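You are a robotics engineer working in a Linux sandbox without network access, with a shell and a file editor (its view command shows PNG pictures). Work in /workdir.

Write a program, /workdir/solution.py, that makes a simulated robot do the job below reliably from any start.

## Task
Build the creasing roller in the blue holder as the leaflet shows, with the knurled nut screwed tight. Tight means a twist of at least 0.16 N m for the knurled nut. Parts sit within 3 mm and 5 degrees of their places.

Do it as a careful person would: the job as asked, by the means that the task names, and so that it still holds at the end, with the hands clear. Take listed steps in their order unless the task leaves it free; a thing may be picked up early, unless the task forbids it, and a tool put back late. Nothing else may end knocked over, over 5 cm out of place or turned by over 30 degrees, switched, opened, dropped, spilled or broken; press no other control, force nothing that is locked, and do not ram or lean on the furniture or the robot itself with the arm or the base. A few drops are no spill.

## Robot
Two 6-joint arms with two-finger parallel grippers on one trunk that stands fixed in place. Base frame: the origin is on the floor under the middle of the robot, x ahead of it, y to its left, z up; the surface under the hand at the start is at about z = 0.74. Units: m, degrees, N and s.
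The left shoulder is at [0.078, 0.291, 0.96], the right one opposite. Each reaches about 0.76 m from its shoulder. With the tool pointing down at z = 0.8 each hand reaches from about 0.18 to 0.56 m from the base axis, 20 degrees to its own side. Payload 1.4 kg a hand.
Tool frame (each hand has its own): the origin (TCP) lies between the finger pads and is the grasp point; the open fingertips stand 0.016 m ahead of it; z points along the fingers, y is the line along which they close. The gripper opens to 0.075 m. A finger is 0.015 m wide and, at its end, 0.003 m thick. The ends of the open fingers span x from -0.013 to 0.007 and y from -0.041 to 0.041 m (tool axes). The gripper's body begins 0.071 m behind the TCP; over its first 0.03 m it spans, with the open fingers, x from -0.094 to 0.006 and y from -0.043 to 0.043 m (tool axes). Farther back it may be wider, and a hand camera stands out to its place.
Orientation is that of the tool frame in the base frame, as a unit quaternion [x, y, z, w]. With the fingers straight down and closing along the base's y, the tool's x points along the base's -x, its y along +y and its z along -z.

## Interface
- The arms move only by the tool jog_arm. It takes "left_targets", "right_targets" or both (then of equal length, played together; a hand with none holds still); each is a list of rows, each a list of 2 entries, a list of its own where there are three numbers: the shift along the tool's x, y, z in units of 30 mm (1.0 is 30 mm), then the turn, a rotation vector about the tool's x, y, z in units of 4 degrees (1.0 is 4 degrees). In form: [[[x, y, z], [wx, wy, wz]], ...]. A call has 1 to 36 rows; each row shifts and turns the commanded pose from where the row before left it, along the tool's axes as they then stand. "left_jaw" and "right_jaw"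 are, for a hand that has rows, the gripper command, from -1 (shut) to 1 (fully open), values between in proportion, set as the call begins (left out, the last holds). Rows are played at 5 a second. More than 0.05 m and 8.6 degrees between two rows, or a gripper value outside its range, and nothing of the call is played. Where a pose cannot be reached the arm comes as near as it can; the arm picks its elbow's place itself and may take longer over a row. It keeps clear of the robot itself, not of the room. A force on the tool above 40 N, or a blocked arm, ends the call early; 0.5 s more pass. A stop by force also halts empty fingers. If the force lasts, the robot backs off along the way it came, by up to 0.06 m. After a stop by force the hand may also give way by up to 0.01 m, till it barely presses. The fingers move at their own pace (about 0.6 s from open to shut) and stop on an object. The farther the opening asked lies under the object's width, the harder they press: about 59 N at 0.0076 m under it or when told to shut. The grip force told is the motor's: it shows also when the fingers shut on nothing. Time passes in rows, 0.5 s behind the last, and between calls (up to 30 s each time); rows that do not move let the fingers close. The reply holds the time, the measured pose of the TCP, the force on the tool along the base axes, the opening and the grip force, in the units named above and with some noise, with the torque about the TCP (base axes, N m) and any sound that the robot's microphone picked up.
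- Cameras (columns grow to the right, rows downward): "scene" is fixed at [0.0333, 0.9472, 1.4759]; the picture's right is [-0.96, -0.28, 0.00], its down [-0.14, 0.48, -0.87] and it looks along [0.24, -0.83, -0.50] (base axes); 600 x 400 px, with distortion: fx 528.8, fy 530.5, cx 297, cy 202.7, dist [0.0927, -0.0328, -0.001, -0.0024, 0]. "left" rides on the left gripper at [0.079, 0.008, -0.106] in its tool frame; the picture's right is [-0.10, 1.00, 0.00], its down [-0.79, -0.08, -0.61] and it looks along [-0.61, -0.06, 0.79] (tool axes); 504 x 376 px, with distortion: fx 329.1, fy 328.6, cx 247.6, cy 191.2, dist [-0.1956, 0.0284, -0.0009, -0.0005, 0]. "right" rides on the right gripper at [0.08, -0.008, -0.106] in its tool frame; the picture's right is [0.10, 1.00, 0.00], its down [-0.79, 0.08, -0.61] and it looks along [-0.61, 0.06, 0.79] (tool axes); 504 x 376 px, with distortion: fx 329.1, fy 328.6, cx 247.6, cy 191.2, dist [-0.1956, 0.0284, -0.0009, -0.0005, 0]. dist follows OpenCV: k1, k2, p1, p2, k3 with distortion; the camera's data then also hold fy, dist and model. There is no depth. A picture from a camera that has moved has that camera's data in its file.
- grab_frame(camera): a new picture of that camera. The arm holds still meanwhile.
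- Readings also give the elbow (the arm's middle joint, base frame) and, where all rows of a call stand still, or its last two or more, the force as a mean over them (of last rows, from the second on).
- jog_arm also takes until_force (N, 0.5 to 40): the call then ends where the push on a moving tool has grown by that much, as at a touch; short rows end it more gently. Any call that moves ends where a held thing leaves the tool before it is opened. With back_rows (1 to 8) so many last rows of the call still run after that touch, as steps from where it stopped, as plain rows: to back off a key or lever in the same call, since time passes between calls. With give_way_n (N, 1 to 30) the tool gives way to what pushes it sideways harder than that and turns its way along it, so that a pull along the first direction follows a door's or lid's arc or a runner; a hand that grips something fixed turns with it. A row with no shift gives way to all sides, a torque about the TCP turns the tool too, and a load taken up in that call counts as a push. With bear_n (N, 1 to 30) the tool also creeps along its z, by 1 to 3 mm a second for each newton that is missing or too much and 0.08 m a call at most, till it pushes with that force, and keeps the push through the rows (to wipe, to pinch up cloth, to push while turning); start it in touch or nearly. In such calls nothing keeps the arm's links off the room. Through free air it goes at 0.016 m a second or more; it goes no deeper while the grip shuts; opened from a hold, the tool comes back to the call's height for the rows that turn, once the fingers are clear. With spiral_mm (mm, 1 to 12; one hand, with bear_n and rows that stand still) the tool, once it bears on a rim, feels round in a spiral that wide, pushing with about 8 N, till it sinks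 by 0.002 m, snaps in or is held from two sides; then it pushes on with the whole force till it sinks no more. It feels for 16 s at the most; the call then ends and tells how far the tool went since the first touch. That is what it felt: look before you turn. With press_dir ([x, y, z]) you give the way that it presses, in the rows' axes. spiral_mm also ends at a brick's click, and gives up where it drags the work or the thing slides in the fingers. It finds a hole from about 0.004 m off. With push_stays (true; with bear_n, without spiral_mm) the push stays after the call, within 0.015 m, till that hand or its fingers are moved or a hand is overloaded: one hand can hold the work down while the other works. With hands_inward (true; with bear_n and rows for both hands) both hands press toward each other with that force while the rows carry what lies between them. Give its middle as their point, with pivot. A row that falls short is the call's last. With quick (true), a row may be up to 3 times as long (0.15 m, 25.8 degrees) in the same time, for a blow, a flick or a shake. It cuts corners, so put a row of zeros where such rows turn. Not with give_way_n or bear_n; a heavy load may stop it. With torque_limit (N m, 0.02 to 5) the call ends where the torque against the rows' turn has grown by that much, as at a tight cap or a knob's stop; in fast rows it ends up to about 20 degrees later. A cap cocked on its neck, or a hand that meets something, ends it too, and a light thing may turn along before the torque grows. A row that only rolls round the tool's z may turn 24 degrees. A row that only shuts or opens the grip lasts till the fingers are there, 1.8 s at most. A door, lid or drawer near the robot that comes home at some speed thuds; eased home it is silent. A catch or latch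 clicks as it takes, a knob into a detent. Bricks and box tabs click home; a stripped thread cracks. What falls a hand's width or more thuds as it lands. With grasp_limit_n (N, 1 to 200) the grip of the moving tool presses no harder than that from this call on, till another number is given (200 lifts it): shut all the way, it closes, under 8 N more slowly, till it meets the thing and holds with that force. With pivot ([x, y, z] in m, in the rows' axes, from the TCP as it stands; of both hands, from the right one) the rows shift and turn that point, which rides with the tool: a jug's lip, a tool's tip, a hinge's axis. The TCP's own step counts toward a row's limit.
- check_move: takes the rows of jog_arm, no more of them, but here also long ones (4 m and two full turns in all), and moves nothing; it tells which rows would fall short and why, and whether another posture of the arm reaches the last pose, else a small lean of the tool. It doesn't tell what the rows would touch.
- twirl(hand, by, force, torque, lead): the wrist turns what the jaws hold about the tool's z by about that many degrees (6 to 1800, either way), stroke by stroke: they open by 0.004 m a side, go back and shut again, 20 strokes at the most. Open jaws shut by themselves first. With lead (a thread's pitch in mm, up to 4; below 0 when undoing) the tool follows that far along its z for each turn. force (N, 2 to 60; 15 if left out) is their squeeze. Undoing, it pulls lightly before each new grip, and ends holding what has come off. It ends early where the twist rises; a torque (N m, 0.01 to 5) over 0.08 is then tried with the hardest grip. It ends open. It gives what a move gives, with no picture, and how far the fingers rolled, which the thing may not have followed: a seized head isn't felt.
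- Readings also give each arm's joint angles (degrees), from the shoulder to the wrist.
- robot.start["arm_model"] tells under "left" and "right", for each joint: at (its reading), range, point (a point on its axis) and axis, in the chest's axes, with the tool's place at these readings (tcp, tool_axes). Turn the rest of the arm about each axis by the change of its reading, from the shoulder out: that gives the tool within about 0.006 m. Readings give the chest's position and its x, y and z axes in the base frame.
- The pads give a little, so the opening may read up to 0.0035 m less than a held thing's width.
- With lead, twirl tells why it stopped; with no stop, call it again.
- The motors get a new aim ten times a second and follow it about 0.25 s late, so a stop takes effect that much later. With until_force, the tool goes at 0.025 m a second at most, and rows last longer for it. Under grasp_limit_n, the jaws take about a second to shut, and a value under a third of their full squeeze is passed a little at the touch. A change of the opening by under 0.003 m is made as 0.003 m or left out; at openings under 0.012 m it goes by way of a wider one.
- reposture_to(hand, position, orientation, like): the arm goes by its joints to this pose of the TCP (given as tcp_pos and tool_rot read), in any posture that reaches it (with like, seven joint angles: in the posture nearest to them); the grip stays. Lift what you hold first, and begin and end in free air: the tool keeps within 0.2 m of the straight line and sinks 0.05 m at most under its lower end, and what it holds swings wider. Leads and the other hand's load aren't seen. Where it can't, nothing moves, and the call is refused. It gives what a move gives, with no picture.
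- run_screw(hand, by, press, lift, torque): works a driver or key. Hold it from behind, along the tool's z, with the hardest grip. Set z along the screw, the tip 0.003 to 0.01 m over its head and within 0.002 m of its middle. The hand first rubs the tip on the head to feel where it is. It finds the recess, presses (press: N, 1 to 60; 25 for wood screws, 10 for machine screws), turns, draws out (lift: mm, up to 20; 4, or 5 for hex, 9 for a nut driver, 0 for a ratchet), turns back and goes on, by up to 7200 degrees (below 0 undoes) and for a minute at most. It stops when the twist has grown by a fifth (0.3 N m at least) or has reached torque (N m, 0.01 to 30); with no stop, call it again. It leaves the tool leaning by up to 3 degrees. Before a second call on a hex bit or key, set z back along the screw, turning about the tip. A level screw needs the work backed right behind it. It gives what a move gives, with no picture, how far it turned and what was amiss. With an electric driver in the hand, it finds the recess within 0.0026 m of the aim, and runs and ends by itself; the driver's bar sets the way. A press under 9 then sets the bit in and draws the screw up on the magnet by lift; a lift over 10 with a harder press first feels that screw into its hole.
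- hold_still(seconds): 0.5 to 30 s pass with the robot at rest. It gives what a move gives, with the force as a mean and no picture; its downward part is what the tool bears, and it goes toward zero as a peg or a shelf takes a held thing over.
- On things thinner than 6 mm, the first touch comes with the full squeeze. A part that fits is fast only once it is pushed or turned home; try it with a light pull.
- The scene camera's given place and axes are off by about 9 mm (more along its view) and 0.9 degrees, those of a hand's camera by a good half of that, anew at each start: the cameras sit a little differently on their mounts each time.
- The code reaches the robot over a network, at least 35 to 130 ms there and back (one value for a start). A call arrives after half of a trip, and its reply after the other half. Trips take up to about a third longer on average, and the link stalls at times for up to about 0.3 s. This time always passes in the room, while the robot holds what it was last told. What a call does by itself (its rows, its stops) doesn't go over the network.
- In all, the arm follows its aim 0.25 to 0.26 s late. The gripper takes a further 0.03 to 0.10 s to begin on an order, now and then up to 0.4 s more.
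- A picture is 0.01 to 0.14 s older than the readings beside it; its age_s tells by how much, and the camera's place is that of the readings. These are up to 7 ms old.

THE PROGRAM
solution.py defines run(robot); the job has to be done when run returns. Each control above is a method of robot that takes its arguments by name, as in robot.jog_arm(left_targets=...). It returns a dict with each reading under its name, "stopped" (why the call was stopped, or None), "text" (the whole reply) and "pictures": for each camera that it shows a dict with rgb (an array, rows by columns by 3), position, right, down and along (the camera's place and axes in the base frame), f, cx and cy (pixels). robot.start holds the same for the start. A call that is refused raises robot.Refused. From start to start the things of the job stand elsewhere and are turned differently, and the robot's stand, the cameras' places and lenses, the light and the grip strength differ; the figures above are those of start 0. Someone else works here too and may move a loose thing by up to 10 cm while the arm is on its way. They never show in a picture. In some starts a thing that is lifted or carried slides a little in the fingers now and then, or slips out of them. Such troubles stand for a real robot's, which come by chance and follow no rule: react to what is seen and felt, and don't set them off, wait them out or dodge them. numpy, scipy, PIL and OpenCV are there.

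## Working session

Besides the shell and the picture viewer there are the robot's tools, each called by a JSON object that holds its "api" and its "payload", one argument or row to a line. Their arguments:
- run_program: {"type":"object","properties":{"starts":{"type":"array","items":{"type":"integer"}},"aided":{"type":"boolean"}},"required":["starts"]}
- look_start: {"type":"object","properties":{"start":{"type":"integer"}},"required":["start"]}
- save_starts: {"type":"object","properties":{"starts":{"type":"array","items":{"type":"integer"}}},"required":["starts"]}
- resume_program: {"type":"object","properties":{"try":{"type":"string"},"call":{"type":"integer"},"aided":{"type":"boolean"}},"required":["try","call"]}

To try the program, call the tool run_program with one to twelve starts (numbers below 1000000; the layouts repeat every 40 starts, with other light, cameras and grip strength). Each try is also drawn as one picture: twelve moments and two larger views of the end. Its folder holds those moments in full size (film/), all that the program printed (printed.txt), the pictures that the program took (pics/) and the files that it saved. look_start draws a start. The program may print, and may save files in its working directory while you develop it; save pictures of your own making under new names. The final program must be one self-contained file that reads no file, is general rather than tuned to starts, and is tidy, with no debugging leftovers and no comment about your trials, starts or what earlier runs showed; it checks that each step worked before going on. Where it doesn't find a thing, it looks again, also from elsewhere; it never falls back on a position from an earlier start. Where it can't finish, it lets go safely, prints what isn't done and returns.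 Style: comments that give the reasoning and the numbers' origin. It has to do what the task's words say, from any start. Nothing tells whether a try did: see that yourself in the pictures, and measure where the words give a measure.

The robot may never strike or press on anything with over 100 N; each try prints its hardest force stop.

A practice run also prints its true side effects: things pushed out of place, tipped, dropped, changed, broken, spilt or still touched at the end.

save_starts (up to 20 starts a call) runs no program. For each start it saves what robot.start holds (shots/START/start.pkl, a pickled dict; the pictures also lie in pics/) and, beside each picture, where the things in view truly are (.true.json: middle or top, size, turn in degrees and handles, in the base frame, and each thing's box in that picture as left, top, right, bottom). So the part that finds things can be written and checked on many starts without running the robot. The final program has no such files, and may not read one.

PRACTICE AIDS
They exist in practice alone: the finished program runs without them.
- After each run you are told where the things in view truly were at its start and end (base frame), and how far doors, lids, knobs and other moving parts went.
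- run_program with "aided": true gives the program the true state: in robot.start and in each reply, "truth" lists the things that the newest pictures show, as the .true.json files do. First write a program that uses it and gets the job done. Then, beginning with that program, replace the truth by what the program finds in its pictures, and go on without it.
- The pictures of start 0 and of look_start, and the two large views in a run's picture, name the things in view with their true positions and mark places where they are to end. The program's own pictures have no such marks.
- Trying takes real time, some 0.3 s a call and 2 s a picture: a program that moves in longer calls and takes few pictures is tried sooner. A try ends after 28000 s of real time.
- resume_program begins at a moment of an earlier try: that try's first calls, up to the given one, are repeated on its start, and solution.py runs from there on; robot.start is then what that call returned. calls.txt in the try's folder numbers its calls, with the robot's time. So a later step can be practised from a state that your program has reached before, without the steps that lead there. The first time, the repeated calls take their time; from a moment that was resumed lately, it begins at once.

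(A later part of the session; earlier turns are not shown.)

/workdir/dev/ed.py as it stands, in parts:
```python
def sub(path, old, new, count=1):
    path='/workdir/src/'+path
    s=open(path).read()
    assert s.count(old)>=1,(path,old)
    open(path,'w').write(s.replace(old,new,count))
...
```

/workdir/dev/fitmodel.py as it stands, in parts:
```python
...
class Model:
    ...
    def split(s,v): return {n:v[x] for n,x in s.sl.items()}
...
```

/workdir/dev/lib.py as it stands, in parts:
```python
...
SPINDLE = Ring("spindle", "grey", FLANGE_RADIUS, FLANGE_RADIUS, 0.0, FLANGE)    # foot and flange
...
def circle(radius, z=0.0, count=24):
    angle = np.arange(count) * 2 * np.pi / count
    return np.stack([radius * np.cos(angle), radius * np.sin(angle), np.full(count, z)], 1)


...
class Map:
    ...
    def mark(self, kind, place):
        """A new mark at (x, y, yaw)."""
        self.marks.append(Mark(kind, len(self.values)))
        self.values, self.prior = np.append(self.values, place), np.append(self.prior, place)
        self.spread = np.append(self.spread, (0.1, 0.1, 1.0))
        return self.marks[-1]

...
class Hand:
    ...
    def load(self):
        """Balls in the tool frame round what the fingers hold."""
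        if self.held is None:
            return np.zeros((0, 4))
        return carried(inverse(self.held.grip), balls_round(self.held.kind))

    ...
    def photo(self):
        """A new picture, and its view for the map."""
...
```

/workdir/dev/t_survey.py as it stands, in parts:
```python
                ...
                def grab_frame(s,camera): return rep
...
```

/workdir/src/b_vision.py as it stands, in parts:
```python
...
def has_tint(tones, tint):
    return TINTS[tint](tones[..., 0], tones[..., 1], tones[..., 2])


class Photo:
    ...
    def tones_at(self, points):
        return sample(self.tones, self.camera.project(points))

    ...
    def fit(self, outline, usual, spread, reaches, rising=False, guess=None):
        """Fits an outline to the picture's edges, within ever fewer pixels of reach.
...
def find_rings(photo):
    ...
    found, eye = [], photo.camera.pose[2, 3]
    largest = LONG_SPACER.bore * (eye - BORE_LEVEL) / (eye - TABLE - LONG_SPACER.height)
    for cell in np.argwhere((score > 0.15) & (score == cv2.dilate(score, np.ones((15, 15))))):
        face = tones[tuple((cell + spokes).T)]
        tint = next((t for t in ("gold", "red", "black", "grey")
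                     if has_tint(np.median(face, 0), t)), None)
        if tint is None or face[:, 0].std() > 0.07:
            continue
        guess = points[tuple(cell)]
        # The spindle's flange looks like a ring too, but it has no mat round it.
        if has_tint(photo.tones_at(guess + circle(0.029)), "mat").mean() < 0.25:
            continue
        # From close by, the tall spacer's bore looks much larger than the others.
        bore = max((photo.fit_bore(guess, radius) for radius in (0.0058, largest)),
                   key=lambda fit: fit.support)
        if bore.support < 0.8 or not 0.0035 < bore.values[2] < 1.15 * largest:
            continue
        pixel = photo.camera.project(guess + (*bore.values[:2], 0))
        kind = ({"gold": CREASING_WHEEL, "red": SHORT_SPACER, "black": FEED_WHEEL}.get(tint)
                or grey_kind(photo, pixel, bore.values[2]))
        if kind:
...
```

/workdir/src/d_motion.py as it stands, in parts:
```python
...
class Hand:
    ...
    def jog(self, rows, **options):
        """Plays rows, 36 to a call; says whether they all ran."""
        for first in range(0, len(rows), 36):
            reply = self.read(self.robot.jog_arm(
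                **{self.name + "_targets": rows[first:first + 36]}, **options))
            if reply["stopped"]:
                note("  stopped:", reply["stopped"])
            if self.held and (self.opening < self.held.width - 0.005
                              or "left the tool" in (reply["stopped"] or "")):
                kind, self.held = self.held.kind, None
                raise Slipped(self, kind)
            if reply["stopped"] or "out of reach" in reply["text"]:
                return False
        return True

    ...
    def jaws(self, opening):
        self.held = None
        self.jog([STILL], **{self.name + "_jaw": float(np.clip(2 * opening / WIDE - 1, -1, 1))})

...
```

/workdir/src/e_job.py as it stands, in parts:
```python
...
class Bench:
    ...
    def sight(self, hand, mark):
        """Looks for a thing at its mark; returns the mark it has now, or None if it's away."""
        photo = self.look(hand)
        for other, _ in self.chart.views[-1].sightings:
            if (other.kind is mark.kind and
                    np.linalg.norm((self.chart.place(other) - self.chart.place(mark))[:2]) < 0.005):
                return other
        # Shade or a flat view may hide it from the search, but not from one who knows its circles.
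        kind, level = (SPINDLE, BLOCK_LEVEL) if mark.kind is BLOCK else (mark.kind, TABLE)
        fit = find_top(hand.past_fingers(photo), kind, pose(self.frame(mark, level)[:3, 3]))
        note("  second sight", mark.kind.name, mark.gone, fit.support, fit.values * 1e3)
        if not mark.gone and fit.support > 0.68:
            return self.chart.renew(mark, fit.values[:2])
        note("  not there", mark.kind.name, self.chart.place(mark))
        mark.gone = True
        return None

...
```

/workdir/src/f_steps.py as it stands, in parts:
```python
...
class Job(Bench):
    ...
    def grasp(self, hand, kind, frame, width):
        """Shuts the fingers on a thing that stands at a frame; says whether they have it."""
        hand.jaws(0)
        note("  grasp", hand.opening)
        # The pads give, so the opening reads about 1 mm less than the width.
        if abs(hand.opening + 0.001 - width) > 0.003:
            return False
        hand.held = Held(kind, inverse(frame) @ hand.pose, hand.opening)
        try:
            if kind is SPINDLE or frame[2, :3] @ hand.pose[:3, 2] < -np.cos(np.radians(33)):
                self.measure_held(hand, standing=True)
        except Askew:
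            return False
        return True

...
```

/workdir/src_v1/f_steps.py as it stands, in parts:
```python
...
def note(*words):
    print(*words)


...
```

```bash
cd /workdir; cat dev/tap.py; cat dev/pics.py; cat dev/final.py; cat solution.py; ls runs | tail -30
```

```text
import pickle, sys, os, traceback
import numpy as np
np.set_printoptions(precision=2,suppress=True,linewidth=170)
class Tap:
    """Logs all calls so that a run can be replayed offline."""
    def __init__(s,robot): s._r=robot; s.start=robot.start; s.Refused=robot.Refused; s.log=[('start',{},robot.start)]; s.truth=robot.start.get('truth')
    def __getattr__(s,n):
        f=getattr(s._r,n)
        def call(**k):
            r=f(**k); s.log.append((n,k,r))
            if r.get('truth'): s.truth=r['truth']
            return r
        return call
    def save(s): pickle.dump(s.log,open('log.pkl','wb'))
class End(BaseException): pass
class Replay:
    class Refused(Exception): pass
    def __init__(s,run,upto=10**9): s.all=pickle.load(open(f'/workdir/runs/{run}/log.pkl','rb')); s.start=s.all[0][2]; s.log=s.all[:1]; s.upto=min(upto,len(s.all)-1); s.truth=s.start.get('truth')
    def __getattr__(s,n):
        def call(**k):
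            i=len(s.log)
            if i>s.upto or s.all[i][0]!=n: raise End(i,n)
            s.log.append(s.all[i]); r=s.all[i][2]
            if r.get('truth'): s.truth=r['truth']
            return r
        return call
    def save(s): pass
class Hybrid(Tap):
    """Answers the first calls from an earlier run's log, then goes on with the real robot."""
    def __init__(s,robot,run,upto):
        s.old=pickle.load(open(f'/workdir/runs/{run}/log.pkl','rb'))[:upto+1]; s._r=robot; s.Refused=robot.Refused; s.start=s.old[0][2]; s.log=s.old[:1]; s.truth=s.start.get('truth')
    def skip(s): s.log=list(s.old)
    def __getattr__(s,n):
        def call(**k):
            i=len(s.log)
            if i<len(s.old):
                assert s.old[i][0]==n,(i,n); k,r=s.old[i][1:]
            else: r=getattr(s._r,n)(**k)
            s.log.append((n,k,r))
            if r.get('truth'): s.truth=r['truth']
            return r
        return call
def tr(robot,name): return [(x['centre'],x['tilt'],x.get('yaw')) for x in robot.truth or [] if x['name']==name]
def checkpoint(J,robot,tag):
    J.robot=None
    for h in J.hands: h.robot=None
    pickle.dump(J,open(f'job_{tag}.pkl','wb')); print('checkpoint',tag,len(robot.log)-1)
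    J.robot=robot
    for h in J.hands: h.robot=robot
def restore(robot,run,tag):
    J=pickle.load(open(f'/workdir/runs/{run}/job_{tag}.pkl','rb')); J.robot=robot
    for h in J.hands: h.robot=robot
    import lib
    K={k.name:k for k in lib.STACK+(lib.NUT,lib.HOLDER,lib.BLOCK)}
    for m in J.chart.marks: m.kind=K[m.kind.name]
    return J
def extra(r): return [l for l in r['text'].split('\n') if not l.startswith(('left','right','chest','clock','truth'))]
"""pics.py RUN:CALL ... -> /workdir/v/a.png ; optional crop=x0,y0,x1,y1 zoom=n cols=n"""
import sys,pickle,numpy as np,cv2
opts=dict(a.split('=') for a in sys.argv[1:] if '=' in a); cache={}; tiles=[]; run=None
for a in sys.argv[1:]:
    if '=' in a: continue
    if ':' in a: run,a=a.split(':')
    if run not in cache: cache[run]=pickle.load(open(f'/workdir/runs/{run}/log.pkl','rb'))
    i=int(a)
    while cache[run][i][0]!='grab_frame': i-=1
    im=np.ascontiguousarray(list(cache[run][i][2]['pictures'].values())[0]['rgb'][...,::-1])
    if 'crop' in opts: x0,y0,x1,y1=map(int,opts['crop'].split(',')); im=im[y0:y1,x0:x1]
    z=float(opts.get('zoom',1)); im=cv2.resize(im,None,fx=z,fy=z,interpolation=cv2.INTER_CUBIC)
    cv2.putText(im,f'{run} {i}',(4,14),0,0.5,(0,255,255),1); tiles.append(im)
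c=int(opts.get('cols',3)); c=min(c,len(tiles))
while len(tiles)%c: tiles.append(np.zeros_like(tiles[0]))
cv2.imwrite(opts.get('out','/workdir/v/a.png'),np.vstack([np.hstack(tiles[i:i+c]) for i in range(0,len(tiles),c)]))
"""lib.py without the dev notes -> /workdir/dev/final_solution.py"""
import ast,glob,re
src=''.join(open(f).read() for f in sorted(glob.glob('/workdir/src/[a-y]_*.py')))
tree=ast.parse(src); drop=set()
def dev(n):
    if isinstance(n,ast.Expr) and isinstance(n.value,ast.Call) and getattr(n.value.func,'id','') in('note','mark_step'): return True
    return isinstance(n,ast.If) and not n.orelse and all(map(dev,n.body))
for n in ast.walk(tree):
    if dev(n): drop|=set(range(n.lineno,n.end_lineno+1))
out=''.join(l for i,l in enumerate(src.splitlines(True),1) if i not in drop and not l.rstrip().endswith('# DEV'))
assert not re.search(r'\bnote\(|\btruth\(|DEV',out); ast.parse(out)
open('/workdir/dev/final_solution.py','w').write(out); print(out.count('\n'),'lines; longest',max(map(len,out.split('\n'))))
import pickle,sys
def run(robot):
    L=pickle.load(open('/workdir/runs/041_start1110/log.pkl','rb'))
    for i in (314,315,316,317):
        n,k,_=L[i]; k=dict(k)
        if i==314: k['grasp_limit_n']=18
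        r=getattr(robot,n)(**k)
        print(i,n,r.get('left_tcp_pos'),r.get('left_opening'),r.get('left_gripper_force'),r['stopped'])
    robot.jog_arm(left_targets=[[[0,0,-0.5],[0,0,0]]]*4,left_jaw=1)
    r=robot.grab_frame(camera='left')
    print([(t['centre'],t['tilt'],t['yaw']) for t in r['truth'] if t['name']=='knurled nut'])
033_start233
033_start234
033_start235
033_start236
033_start257
034_start237
034_start238
034_start239
034_start240
034_start241
034_start242
034_start243
034_start244
034_start245
034_start246
034_start256
034_start260
041_start1008
041_start1018
041_start1040
041_start1041
041_start1091
041_start1094
041_start1096
041_start1097
041_start1103
041_start1110
041_start241
041_start242
042_start1110
```

```bash
cd /workdir; python - <<'P'
import sys; sys.path.insert(0,'dev')
from ed import *
sub('e_job.py','''        if not mark.gone and fit.support > 0.68:
''','''        if fit.support > 0.68:
''')
sub('b_vision.py','''        guess = points[tuple(cell)]
''','''        guess = points[tuple(cell)]
        # Steel in deep shade looks black too, but no steel ring is as wide as the feed wheel.
        if tint == "black" and has_tint(photo.tones_at(guess + circle(0.019)), "mat").mean() > 0.5:
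            tint = "grey"
''')
P
cd /tmp; cat > /tmp/sl.py <<'P'
import pickle,glob,re,sys,numpy as np
np.set_printoptions(precision=3,suppress=True,linewidth=170)
for f in sorted(glob.glob('/workdir/runs/*/notes.txt')):
    if len(sys.argv)>1 and not any(a in f for a in sys.argv[1:]): continue
    ev=[l for l in open(f) if 'slipped' in l]
    if not ev: continue
    try: L=pickle.load(open(f.replace('notes.txt','log.pkl'),'rb'))
    except Exception as e: continue
    for l in ev:
        i=int(l.split()[0])
        if i>=len(L): continue
        n,k,r=L[i]; h='left' if 'left_targets' in k else 'right'
        j=i
        while j>0 and not (L[j][1].get(h+'_jaw',1)<0.99 and L[j][2].get(h+'_gripper_force',0)>8): j-=1
        g=L[j][2]
        print(f.split('/')[3],i,l.split('the ')[1].split(' slipped')[0],h,'since grasp: calls',i-j,'t %.1f'%(r['clock']-g['clock']),'rise %.3f'%(r[h+'_tcp_pos'][2]-g[h+'_tcp_pos'][2]),'move %.3f'%np.linalg.norm(np.subtract(r[h+'_tcp_pos'],g[h+'_tcp_pos'])[:2]),'F',g[h+'_gripper_force'],(r['stopped'] or '')[:30], 'thud' in r['text'])
P
python /tmp/sl.py
```

```text
031_start204 155 creasing wheel right since grasp: calls 3 t 4.5 rise 0.131 move 0.011 F 58.0 stopped in row 4 (right hand): False
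032_start219 185 creasing wheel left since grasp: calls 3 t 5.1 rise 0.200 move 0.021 F 52.7 stopped in row 7 (left hand):  True
032_start221 190 long spacer right since grasp: calls 3 t 5.0 rise 0.176 move 0.158 F 58.0 stopped in row 8 (right hand): True
033_start228 150 creasing wheel right since grasp: calls 2 t 2.1 rise 0.033 move 0.003 F 49.8 stopped in row 5 (right hand): False
033_start231 320 knurled nut right since grasp: calls 2 t 2.3 rise 0.036 move 0.003 F 54.7 stopped in row 6 (right hand): False
033_start232 274 creasing wheel right since grasp: calls 2 t 2.3 rise 0.035 move 0.002 F 49.8 stopped in row 6 (right hand): False
034_start241 328 creasing wheel left since grasp: calls 2 t 2.0 rise 0.037 move 0.003 F 51.4 stopped in row 6 (left hand):  False
034_start244 332 knurled nut left since grasp: calls 2 t 2.5 rise 0.041 move 0.003 F 57.9 stopped in row 7 (left hand):  False
034_start256 243 creasing wheel left since grasp: calls 3 t 4.9 rise 0.096 move 0.115 F 50.1 stopped in row 5 (left hand):  False
034_start256 296 steel collar left since grasp: calls 3 t 4.6 rise 0.166 move 0.031 F 50.0 stopped in row 5 (left hand):  True
034_start256 350 knurled nut right since grasp: calls 2 t 2.6 rise 0.035 move 0.003 F 50.3 stopped in row 6 (right hand): False
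041_start1041 315 creasing wheel right since grasp: calls 2 t 3.9 rise 0.140 move 0.009 F 52.1 stopped in row 5 (right hand): False
041_start1041 332 creasing wheel right since grasp: calls 1 t 2.1 rise 0.038 move 0.001 F 51.4 stopped in row 6 (right hand): False
041_start1041 348 creasing wheel right since grasp: calls 2 t 7.0 rise 0.067 move 0.313 F 52.8 stopped in row 23 (right hand) True
041_start1110 317 knurled nut left since grasp: calls 3 t 3.9 rise 0.148 move 0.024 F 59.8 stopped in row 5 (left hand):  False
041_start241 272 creasing wheel left since grasp: calls 3 t 4.6 rise 0.196 move 0.005 F 51.7 stopped in row 6 (left hand):  True
041_start242 274 steel collar left since grasp: calls 2 t 2.4 rise 0.032 move 0.004 F 58.1 stopped in row 7 (left hand):  False
041_start242 295 steel collar left since grasp: calls 3 t 4.7 rise 0.169 move 0.032 F 58.3 stopped in row 5 (left hand):  False
```

```bash
cd /workdir; python - <<'P'
import pickle,numpy as np
np.set_printoptions(precision=2,suppress=True,linewidth=170)
L=pickle.load(open('/workdir/runs/041_start1110/log.pkl','rb'))
for i in range(312,320):
    n,k,r=L[i]
    print(i,n,{a:(len(b) if isinstance(b,list) else b) for a,b in k.items()},r.get('clock'),r.get('left_tcp_pos'),r.get('left_opening'),r.get('left_gripper_force'),r.get('stopped'))
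print(np.array(L[317][1]['left_targets']).reshape(-1,6))
print(L[317][2]['text'][:600])
P
cat runs/042_start1110/printed.txt; python dev/pics.py 041_start1110:315 041_start1110:330 041_start1110:345 cols=3
```

```text
312 jog_arm {'left_targets': 4} 463.8 [0.3948, -0.1303, 0.7595] 0.0481 0.0 None
313 jog_arm {'left_targets': 2} 464.8 [0.3957, -0.1305, 0.7593] 0.0481 0.0 None
314 jog_arm {'left_targets': 1, 'left_jaw': -1.0} 466.4 [0.396, -0.1311, 0.7595] 0.0297 59.8 None
315 grab_frame {'camera': 'left'} None None None None None
316 jog_arm {'left_targets': 6} 468.8 [0.3933, -0.1276, 0.7899] 0.0297 60.7 None
317 jog_arm {'left_targets': 18} 470.3 [0.3824, -0.111, 0.907] 0.0 42.8 stopped in row 5 (left hand): the held thing left the tool; the commanded pose is now the measured one
318 jog_arm {'left_targets': 1, 'left_jaw': 1.0} 471.7 [0.3824, -0.1109, 0.9062] 0.0751 0.1 None
319 jog_arm {'left_targets': 8} 473.9 [0.382, -0.1098, 0.9393] 0.0751 0.0 None
[[-0.21  0.02 -0.91  0.    0.    0.  ]
 [-0.15  0.02 -0.93  0.    0.    0.  ]
 [-0.1   0.02 -0.94  0.    0.    0.  ]
 [-0.04  0.02 -0.95  0.    0.    0.  ]
 [ 0.02  0.02 -0.95  0.    0.    0.  ]
 [ 0.08  0.02 -0.95  0.    0.    0.  ]
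 [ 0.18  0.92 -0.08 -0.21 -0.02 -0.64]
 [ 0.22  0.9  -0.08 -0.21 -0.02 -0.64]
 [ 0.26  0.89 -0.07 -0.21 -0.02 -0.64]
 [ 0.3   0.87 -0.06 -0.21 -0.02 -0.64]
 [ 0.34  0.85 -0.06 -0.21 -0.02 -0.64]
 [ 0.37  0.83 -0.05 -0.22 -0.02 -0.64]
 [ 0.41  0.81 -0.04 -0.22 -0.02 -0.64]
 [ 0.44  0.78 -0.03 -0.22 -0.02 -0.64]
 [ 0.47  0.76 -0.03 -0.22 -0.02 -0.64]
 [ 0.    0.    0.    0.    0.    0.  ]
 [ 0.    0.    0.    0.    0.    0.  ]
 [ 0.    0.    0.    0.    0.    0.  ]]
clock: 470.3
left_tcp_pos: [0.3824, -0.111, 0.907]
left_tool_rot: [0.431, 0.888, -0.068, 0.147]
left_wrist_force: [0.6, -0.2, -0.6]
left_ft_torque: [0.0, -0.03, 0.04]
left_opening: 0.0
left_gripper_force: 42.8
left_joint angles: [52.0, 56.0, 0.0, 38.5, 67.0, 90.4, 0.1]
left_elbow: [0.2072, 0.1122, 1.1081]
right_tcp_pos: [0.2536, -0.3802, 0.9999]
right_tool_rot: [0.016, 1.0, 0.003, 0.001]
right_wrist_force: [0.3, -0.1, -0.2]
right_ft_torque: [-0.01, -0.02, -0.02]
right_opening: 0.0751
right_gripper_force: 0.1
right_joint angles: [-19.2, -4.5, 0.0, 104.4, 80.1, 89.7, -17.4]
right_elbow: [0.0591,
314 jog_arm [0.3957, -0.1313, 0.7595] 0.0302 15.9 None
315 grab_frame None None None None
316 jog_arm [0.3938, -0.1279, 0.7895] 0.0302 15.7 None
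317 jog_arm [0.3748, -0.1005, 0.9423] 0.0092 0.1 stopped in row 6 (left hand): the held thing left the tool; the commanded pose is now the measured one
[([0.388, -0.121, 0.747], 0, 174.0)]
```

View /workdir/v/a.png

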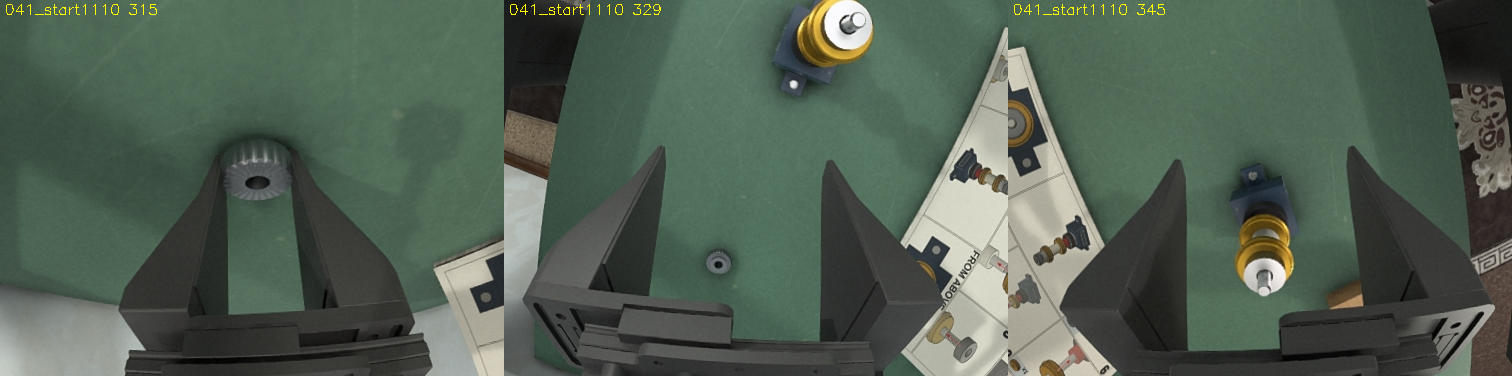

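```bash
cd /workdir; cat > solution.py <<'P'
import pickle,sys,json
def run(robot):
    o=json.load(open('/workdir/dev/opt.json'))
    L=pickle.load(open('/workdir/runs/%s/log.pkl'%o['run'],'rb'))
    h=o['hand']
    for i in range(o['first'],o['last']+1):
        n,k,_=L[i]; k=dict(k)
        if i==o['first']:
            if o.get('limit'): k['grasp_limit_n']=o['limit']
            if o.get('open'): k[h+'_jaw']=2*o['open']/0.075-1
        r=getattr(robot,n)(**k)
        print(i,n,r.get(h+'_tcp_pos'),r.get(h+'_opening'),r.get(h+'_gripper_force'),(r['stopped'] or '')[:60])
    robot.jog_arm(**{h+'_targets':[[[0,0,-0.5],[0,0,0]]]*4,h+'_jaw':1})
    r=robot.grab_frame(camera=h)
    print([(t['centre'],t['tilt'],t['yaw']) for t in r['truth'] if t['name']==o['name']])
P
echo '{"run":"041_start1110","hand":"left","first":314,"last":317,"name":"knurled nut","open":0.0255}' > dev/opt.json
```

```text
(no output)
```

{"api": "resume_program", "payload": {
  "try": "041_start1110",
  "call": 313,
  "aided": true
}}

```text
start 1110: the program ran to its end; ended at 474 s after 6 calls; force stops 0; side effects: none; picture: runs/043_start1110/film.png
truly, at the start (base frame, m): steel spindle middle [0.364, 0.273, 0.824], turned -79.0 degrees; feed wheel middle [0.258, 0.125, 0.749], turned 86.0 degrees; short spacer middle [0.509, 0.05, 0.748], turned 177.0 degrees; creasing wheel middle [0.281, -0.037, 0.747], turned -36.0 degrees; long spacer middle [0.286, 0.193, 0.756], turned 1.0 degrees; creasing wheel middle [0.466, -0.013, 0.747], turned -106.0 degrees; steel collar middle [0.533, 0.127, 0.746], turned 159.0 degrees; knurled nut middle [0.397, -0.133, 0.747], turned 164.0 degrees; spindle block middle [0.364, 0.273, 0.755], turned -79.0 degrees; gusset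 envelope right flap middle [0.399, 0.481, 0.741], turned to -0.0 degrees (shut 90.0, open 0.0); gusset envelope right gusset middle [0.399, 0.51, 0.741], turned to -0.0 degrees (shut 90.0, open 0.0); gusset envelope bottom gusset middle [0.331, 0.6, 0.741], turned to 0.0 degrees (shut 90.0, open 0.0); gusset envelope middle [0.399, 0.6, 0.741], turned -90.0 degrees; gusset envelope bottom flap middle [0.283, 0.6, 0.741], turned to 0.0 degrees (shut 90.0, open 0.0); gusset envelope top gusset middle [0.469, 0.6, 0.741], turned to 0.0 degrees (shut 90.0, open 0.0); gusset envelope top flap middle [0.504, 0.6, 0.741], turned to 0.0 degrees (shut 90.0, open 0.0)
truly, at the end (base frame, m): steel spindle middle [0.437, 0.1, 0.828], turned -90.0 degrees; feed wheel middle [0.437, 0.1, 0.789], turned 130.0 degrees; short spacer middle [0.437, 0.101, 0.806], turned 148.0 degrees; creasing wheel middle [0.437, 0.1, 0.867], turned -9.0 degrees; long spacer middle [0.437, 0.1, 0.844], turned 12.0 degrees; creasing wheel middle [0.438, 0.1, 0.821], turned -97.0 degrees; steel collar middle [0.437, 0.1, 0.88], turned 166.0 degrees; knurled nut middle [0.485, 0.143, 0.747], turned -96.0 degrees; spindle block middle [0.362, 0.272, 0.755], turned -79.0 degrees; leaflet middle [0.744, 0.025, 0.873], turned -92.0 degrees
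truly, parts that move: gusset envelope right flap turns from 90 (shut) to 0 (open) degrees: -0 at the start, -0 to -0 on the way, -0 at the end; gusset envelope right gusset turns from 90 (shut) to 0 (open) degrees: -0 at the start, -0 to -0 on the way, -0 at the end; gusset envelope bottom gusset turns from 90 (shut) to 0 (open) degrees: 0 at the start, 0 to 0 on the way, 0 at the end; gusset envelope bottom flap turns from 90 (shut) to 0 (open) degrees: 0 at the start, 0 to 0 on the way, 0 at the end; gusset envelope top gusset turns from 90 (shut) to 0 (open) degrees: 0 at the start, 0 to 0 on the way, 0 at the end; gusset envelope top flap turns from 90 (shut) to 0 (open) degrees: 0 at the start, 0 to 0 on the way, 0 at the end
314 jog_arm [0.3971, -0.1301, 0.7601] 0.03 29.7 
315 grab_frame None None None 
316 jog_arm [0.3938, -0.1279, 0.7907] 0.03 29.6 
317 jog_arm [0.4519, 0.1335, 0.9424] 0.03 29.1 
[([0.485, 0.143, 0.747], 0, -96.0)]
```

```bash
cd /workdir; cp -r src src_v5; python - <<'P'
import sys; sys.path.insert(0,'dev')
from ed import *
sub('f_steps.py','''        hand.jaws(0)
        note("  grasp", hand.opening)
        # The pads give, so the opening reads about 1 mm less than the width.
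        if abs(hand.opening + 0.001 - width) > 0.003:
            return False
''','''        # 4 mm under the width gives about 30 N. That is ample for a ring, and fingers that
        # cannot snap shut do not flick it away if it slips. The spindle needs the full grip.
        hand.jaws(0 if kind is SPINDLE else width - 0.004)
        note("  grasp", hand.opening, width, hand.reply[hand.name + "_gripper_force"])
        if abs(hand.opening - width) > 0.0025:
            return False
''')
sub('d_motion.py','self.opening < self.held.width - 0.005','self.opening < self.held.width - 0.0025')
P
grep -h "grasp" runs/041*/notes.txt runs/034*/notes.txt | awk '{print $3}' | sort | uniq -c | tr '\n' ' '; bash dev/build.sh; cp dev/main.py solution.py
```

```text
      1 0.0108      12 0.0109       7 0.011       3 0.0111       1 0.0112       2 0.0241       9 0.0242       4 0.0243       8 0.0244       6 0.0245       8 0.0246       5 0.0247       5 0.0248       1 0.0249       1 0.025       2 0.0291       4 0.0293       2 0.0294       4 0.0295       3 0.0296       3 0.0297       1 0.0298       3 0.0299       4 0.03       2 0.0301       4 0.0304       1 0.0305       1 0.0306       6 0.0307       8 0.0308       2 0.0309       3 0.031       7 0.0437       2 0.0438       1 0.0439       1 0.044       2 0.0441       3 0.0442       1 0.0443       3 0.0444       1 0.0445       1 0.0446       1 0.0448       1 0.0449       2 0.0455       7 0.0456       3 0.0457       2 0.0458       2 0.0459       5 0.046       3 0.0462       1 0.0463       8 0.0464       7 0.0465       5 0.0466       4 0.0467       5 0.0468       2 0.0469 
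```

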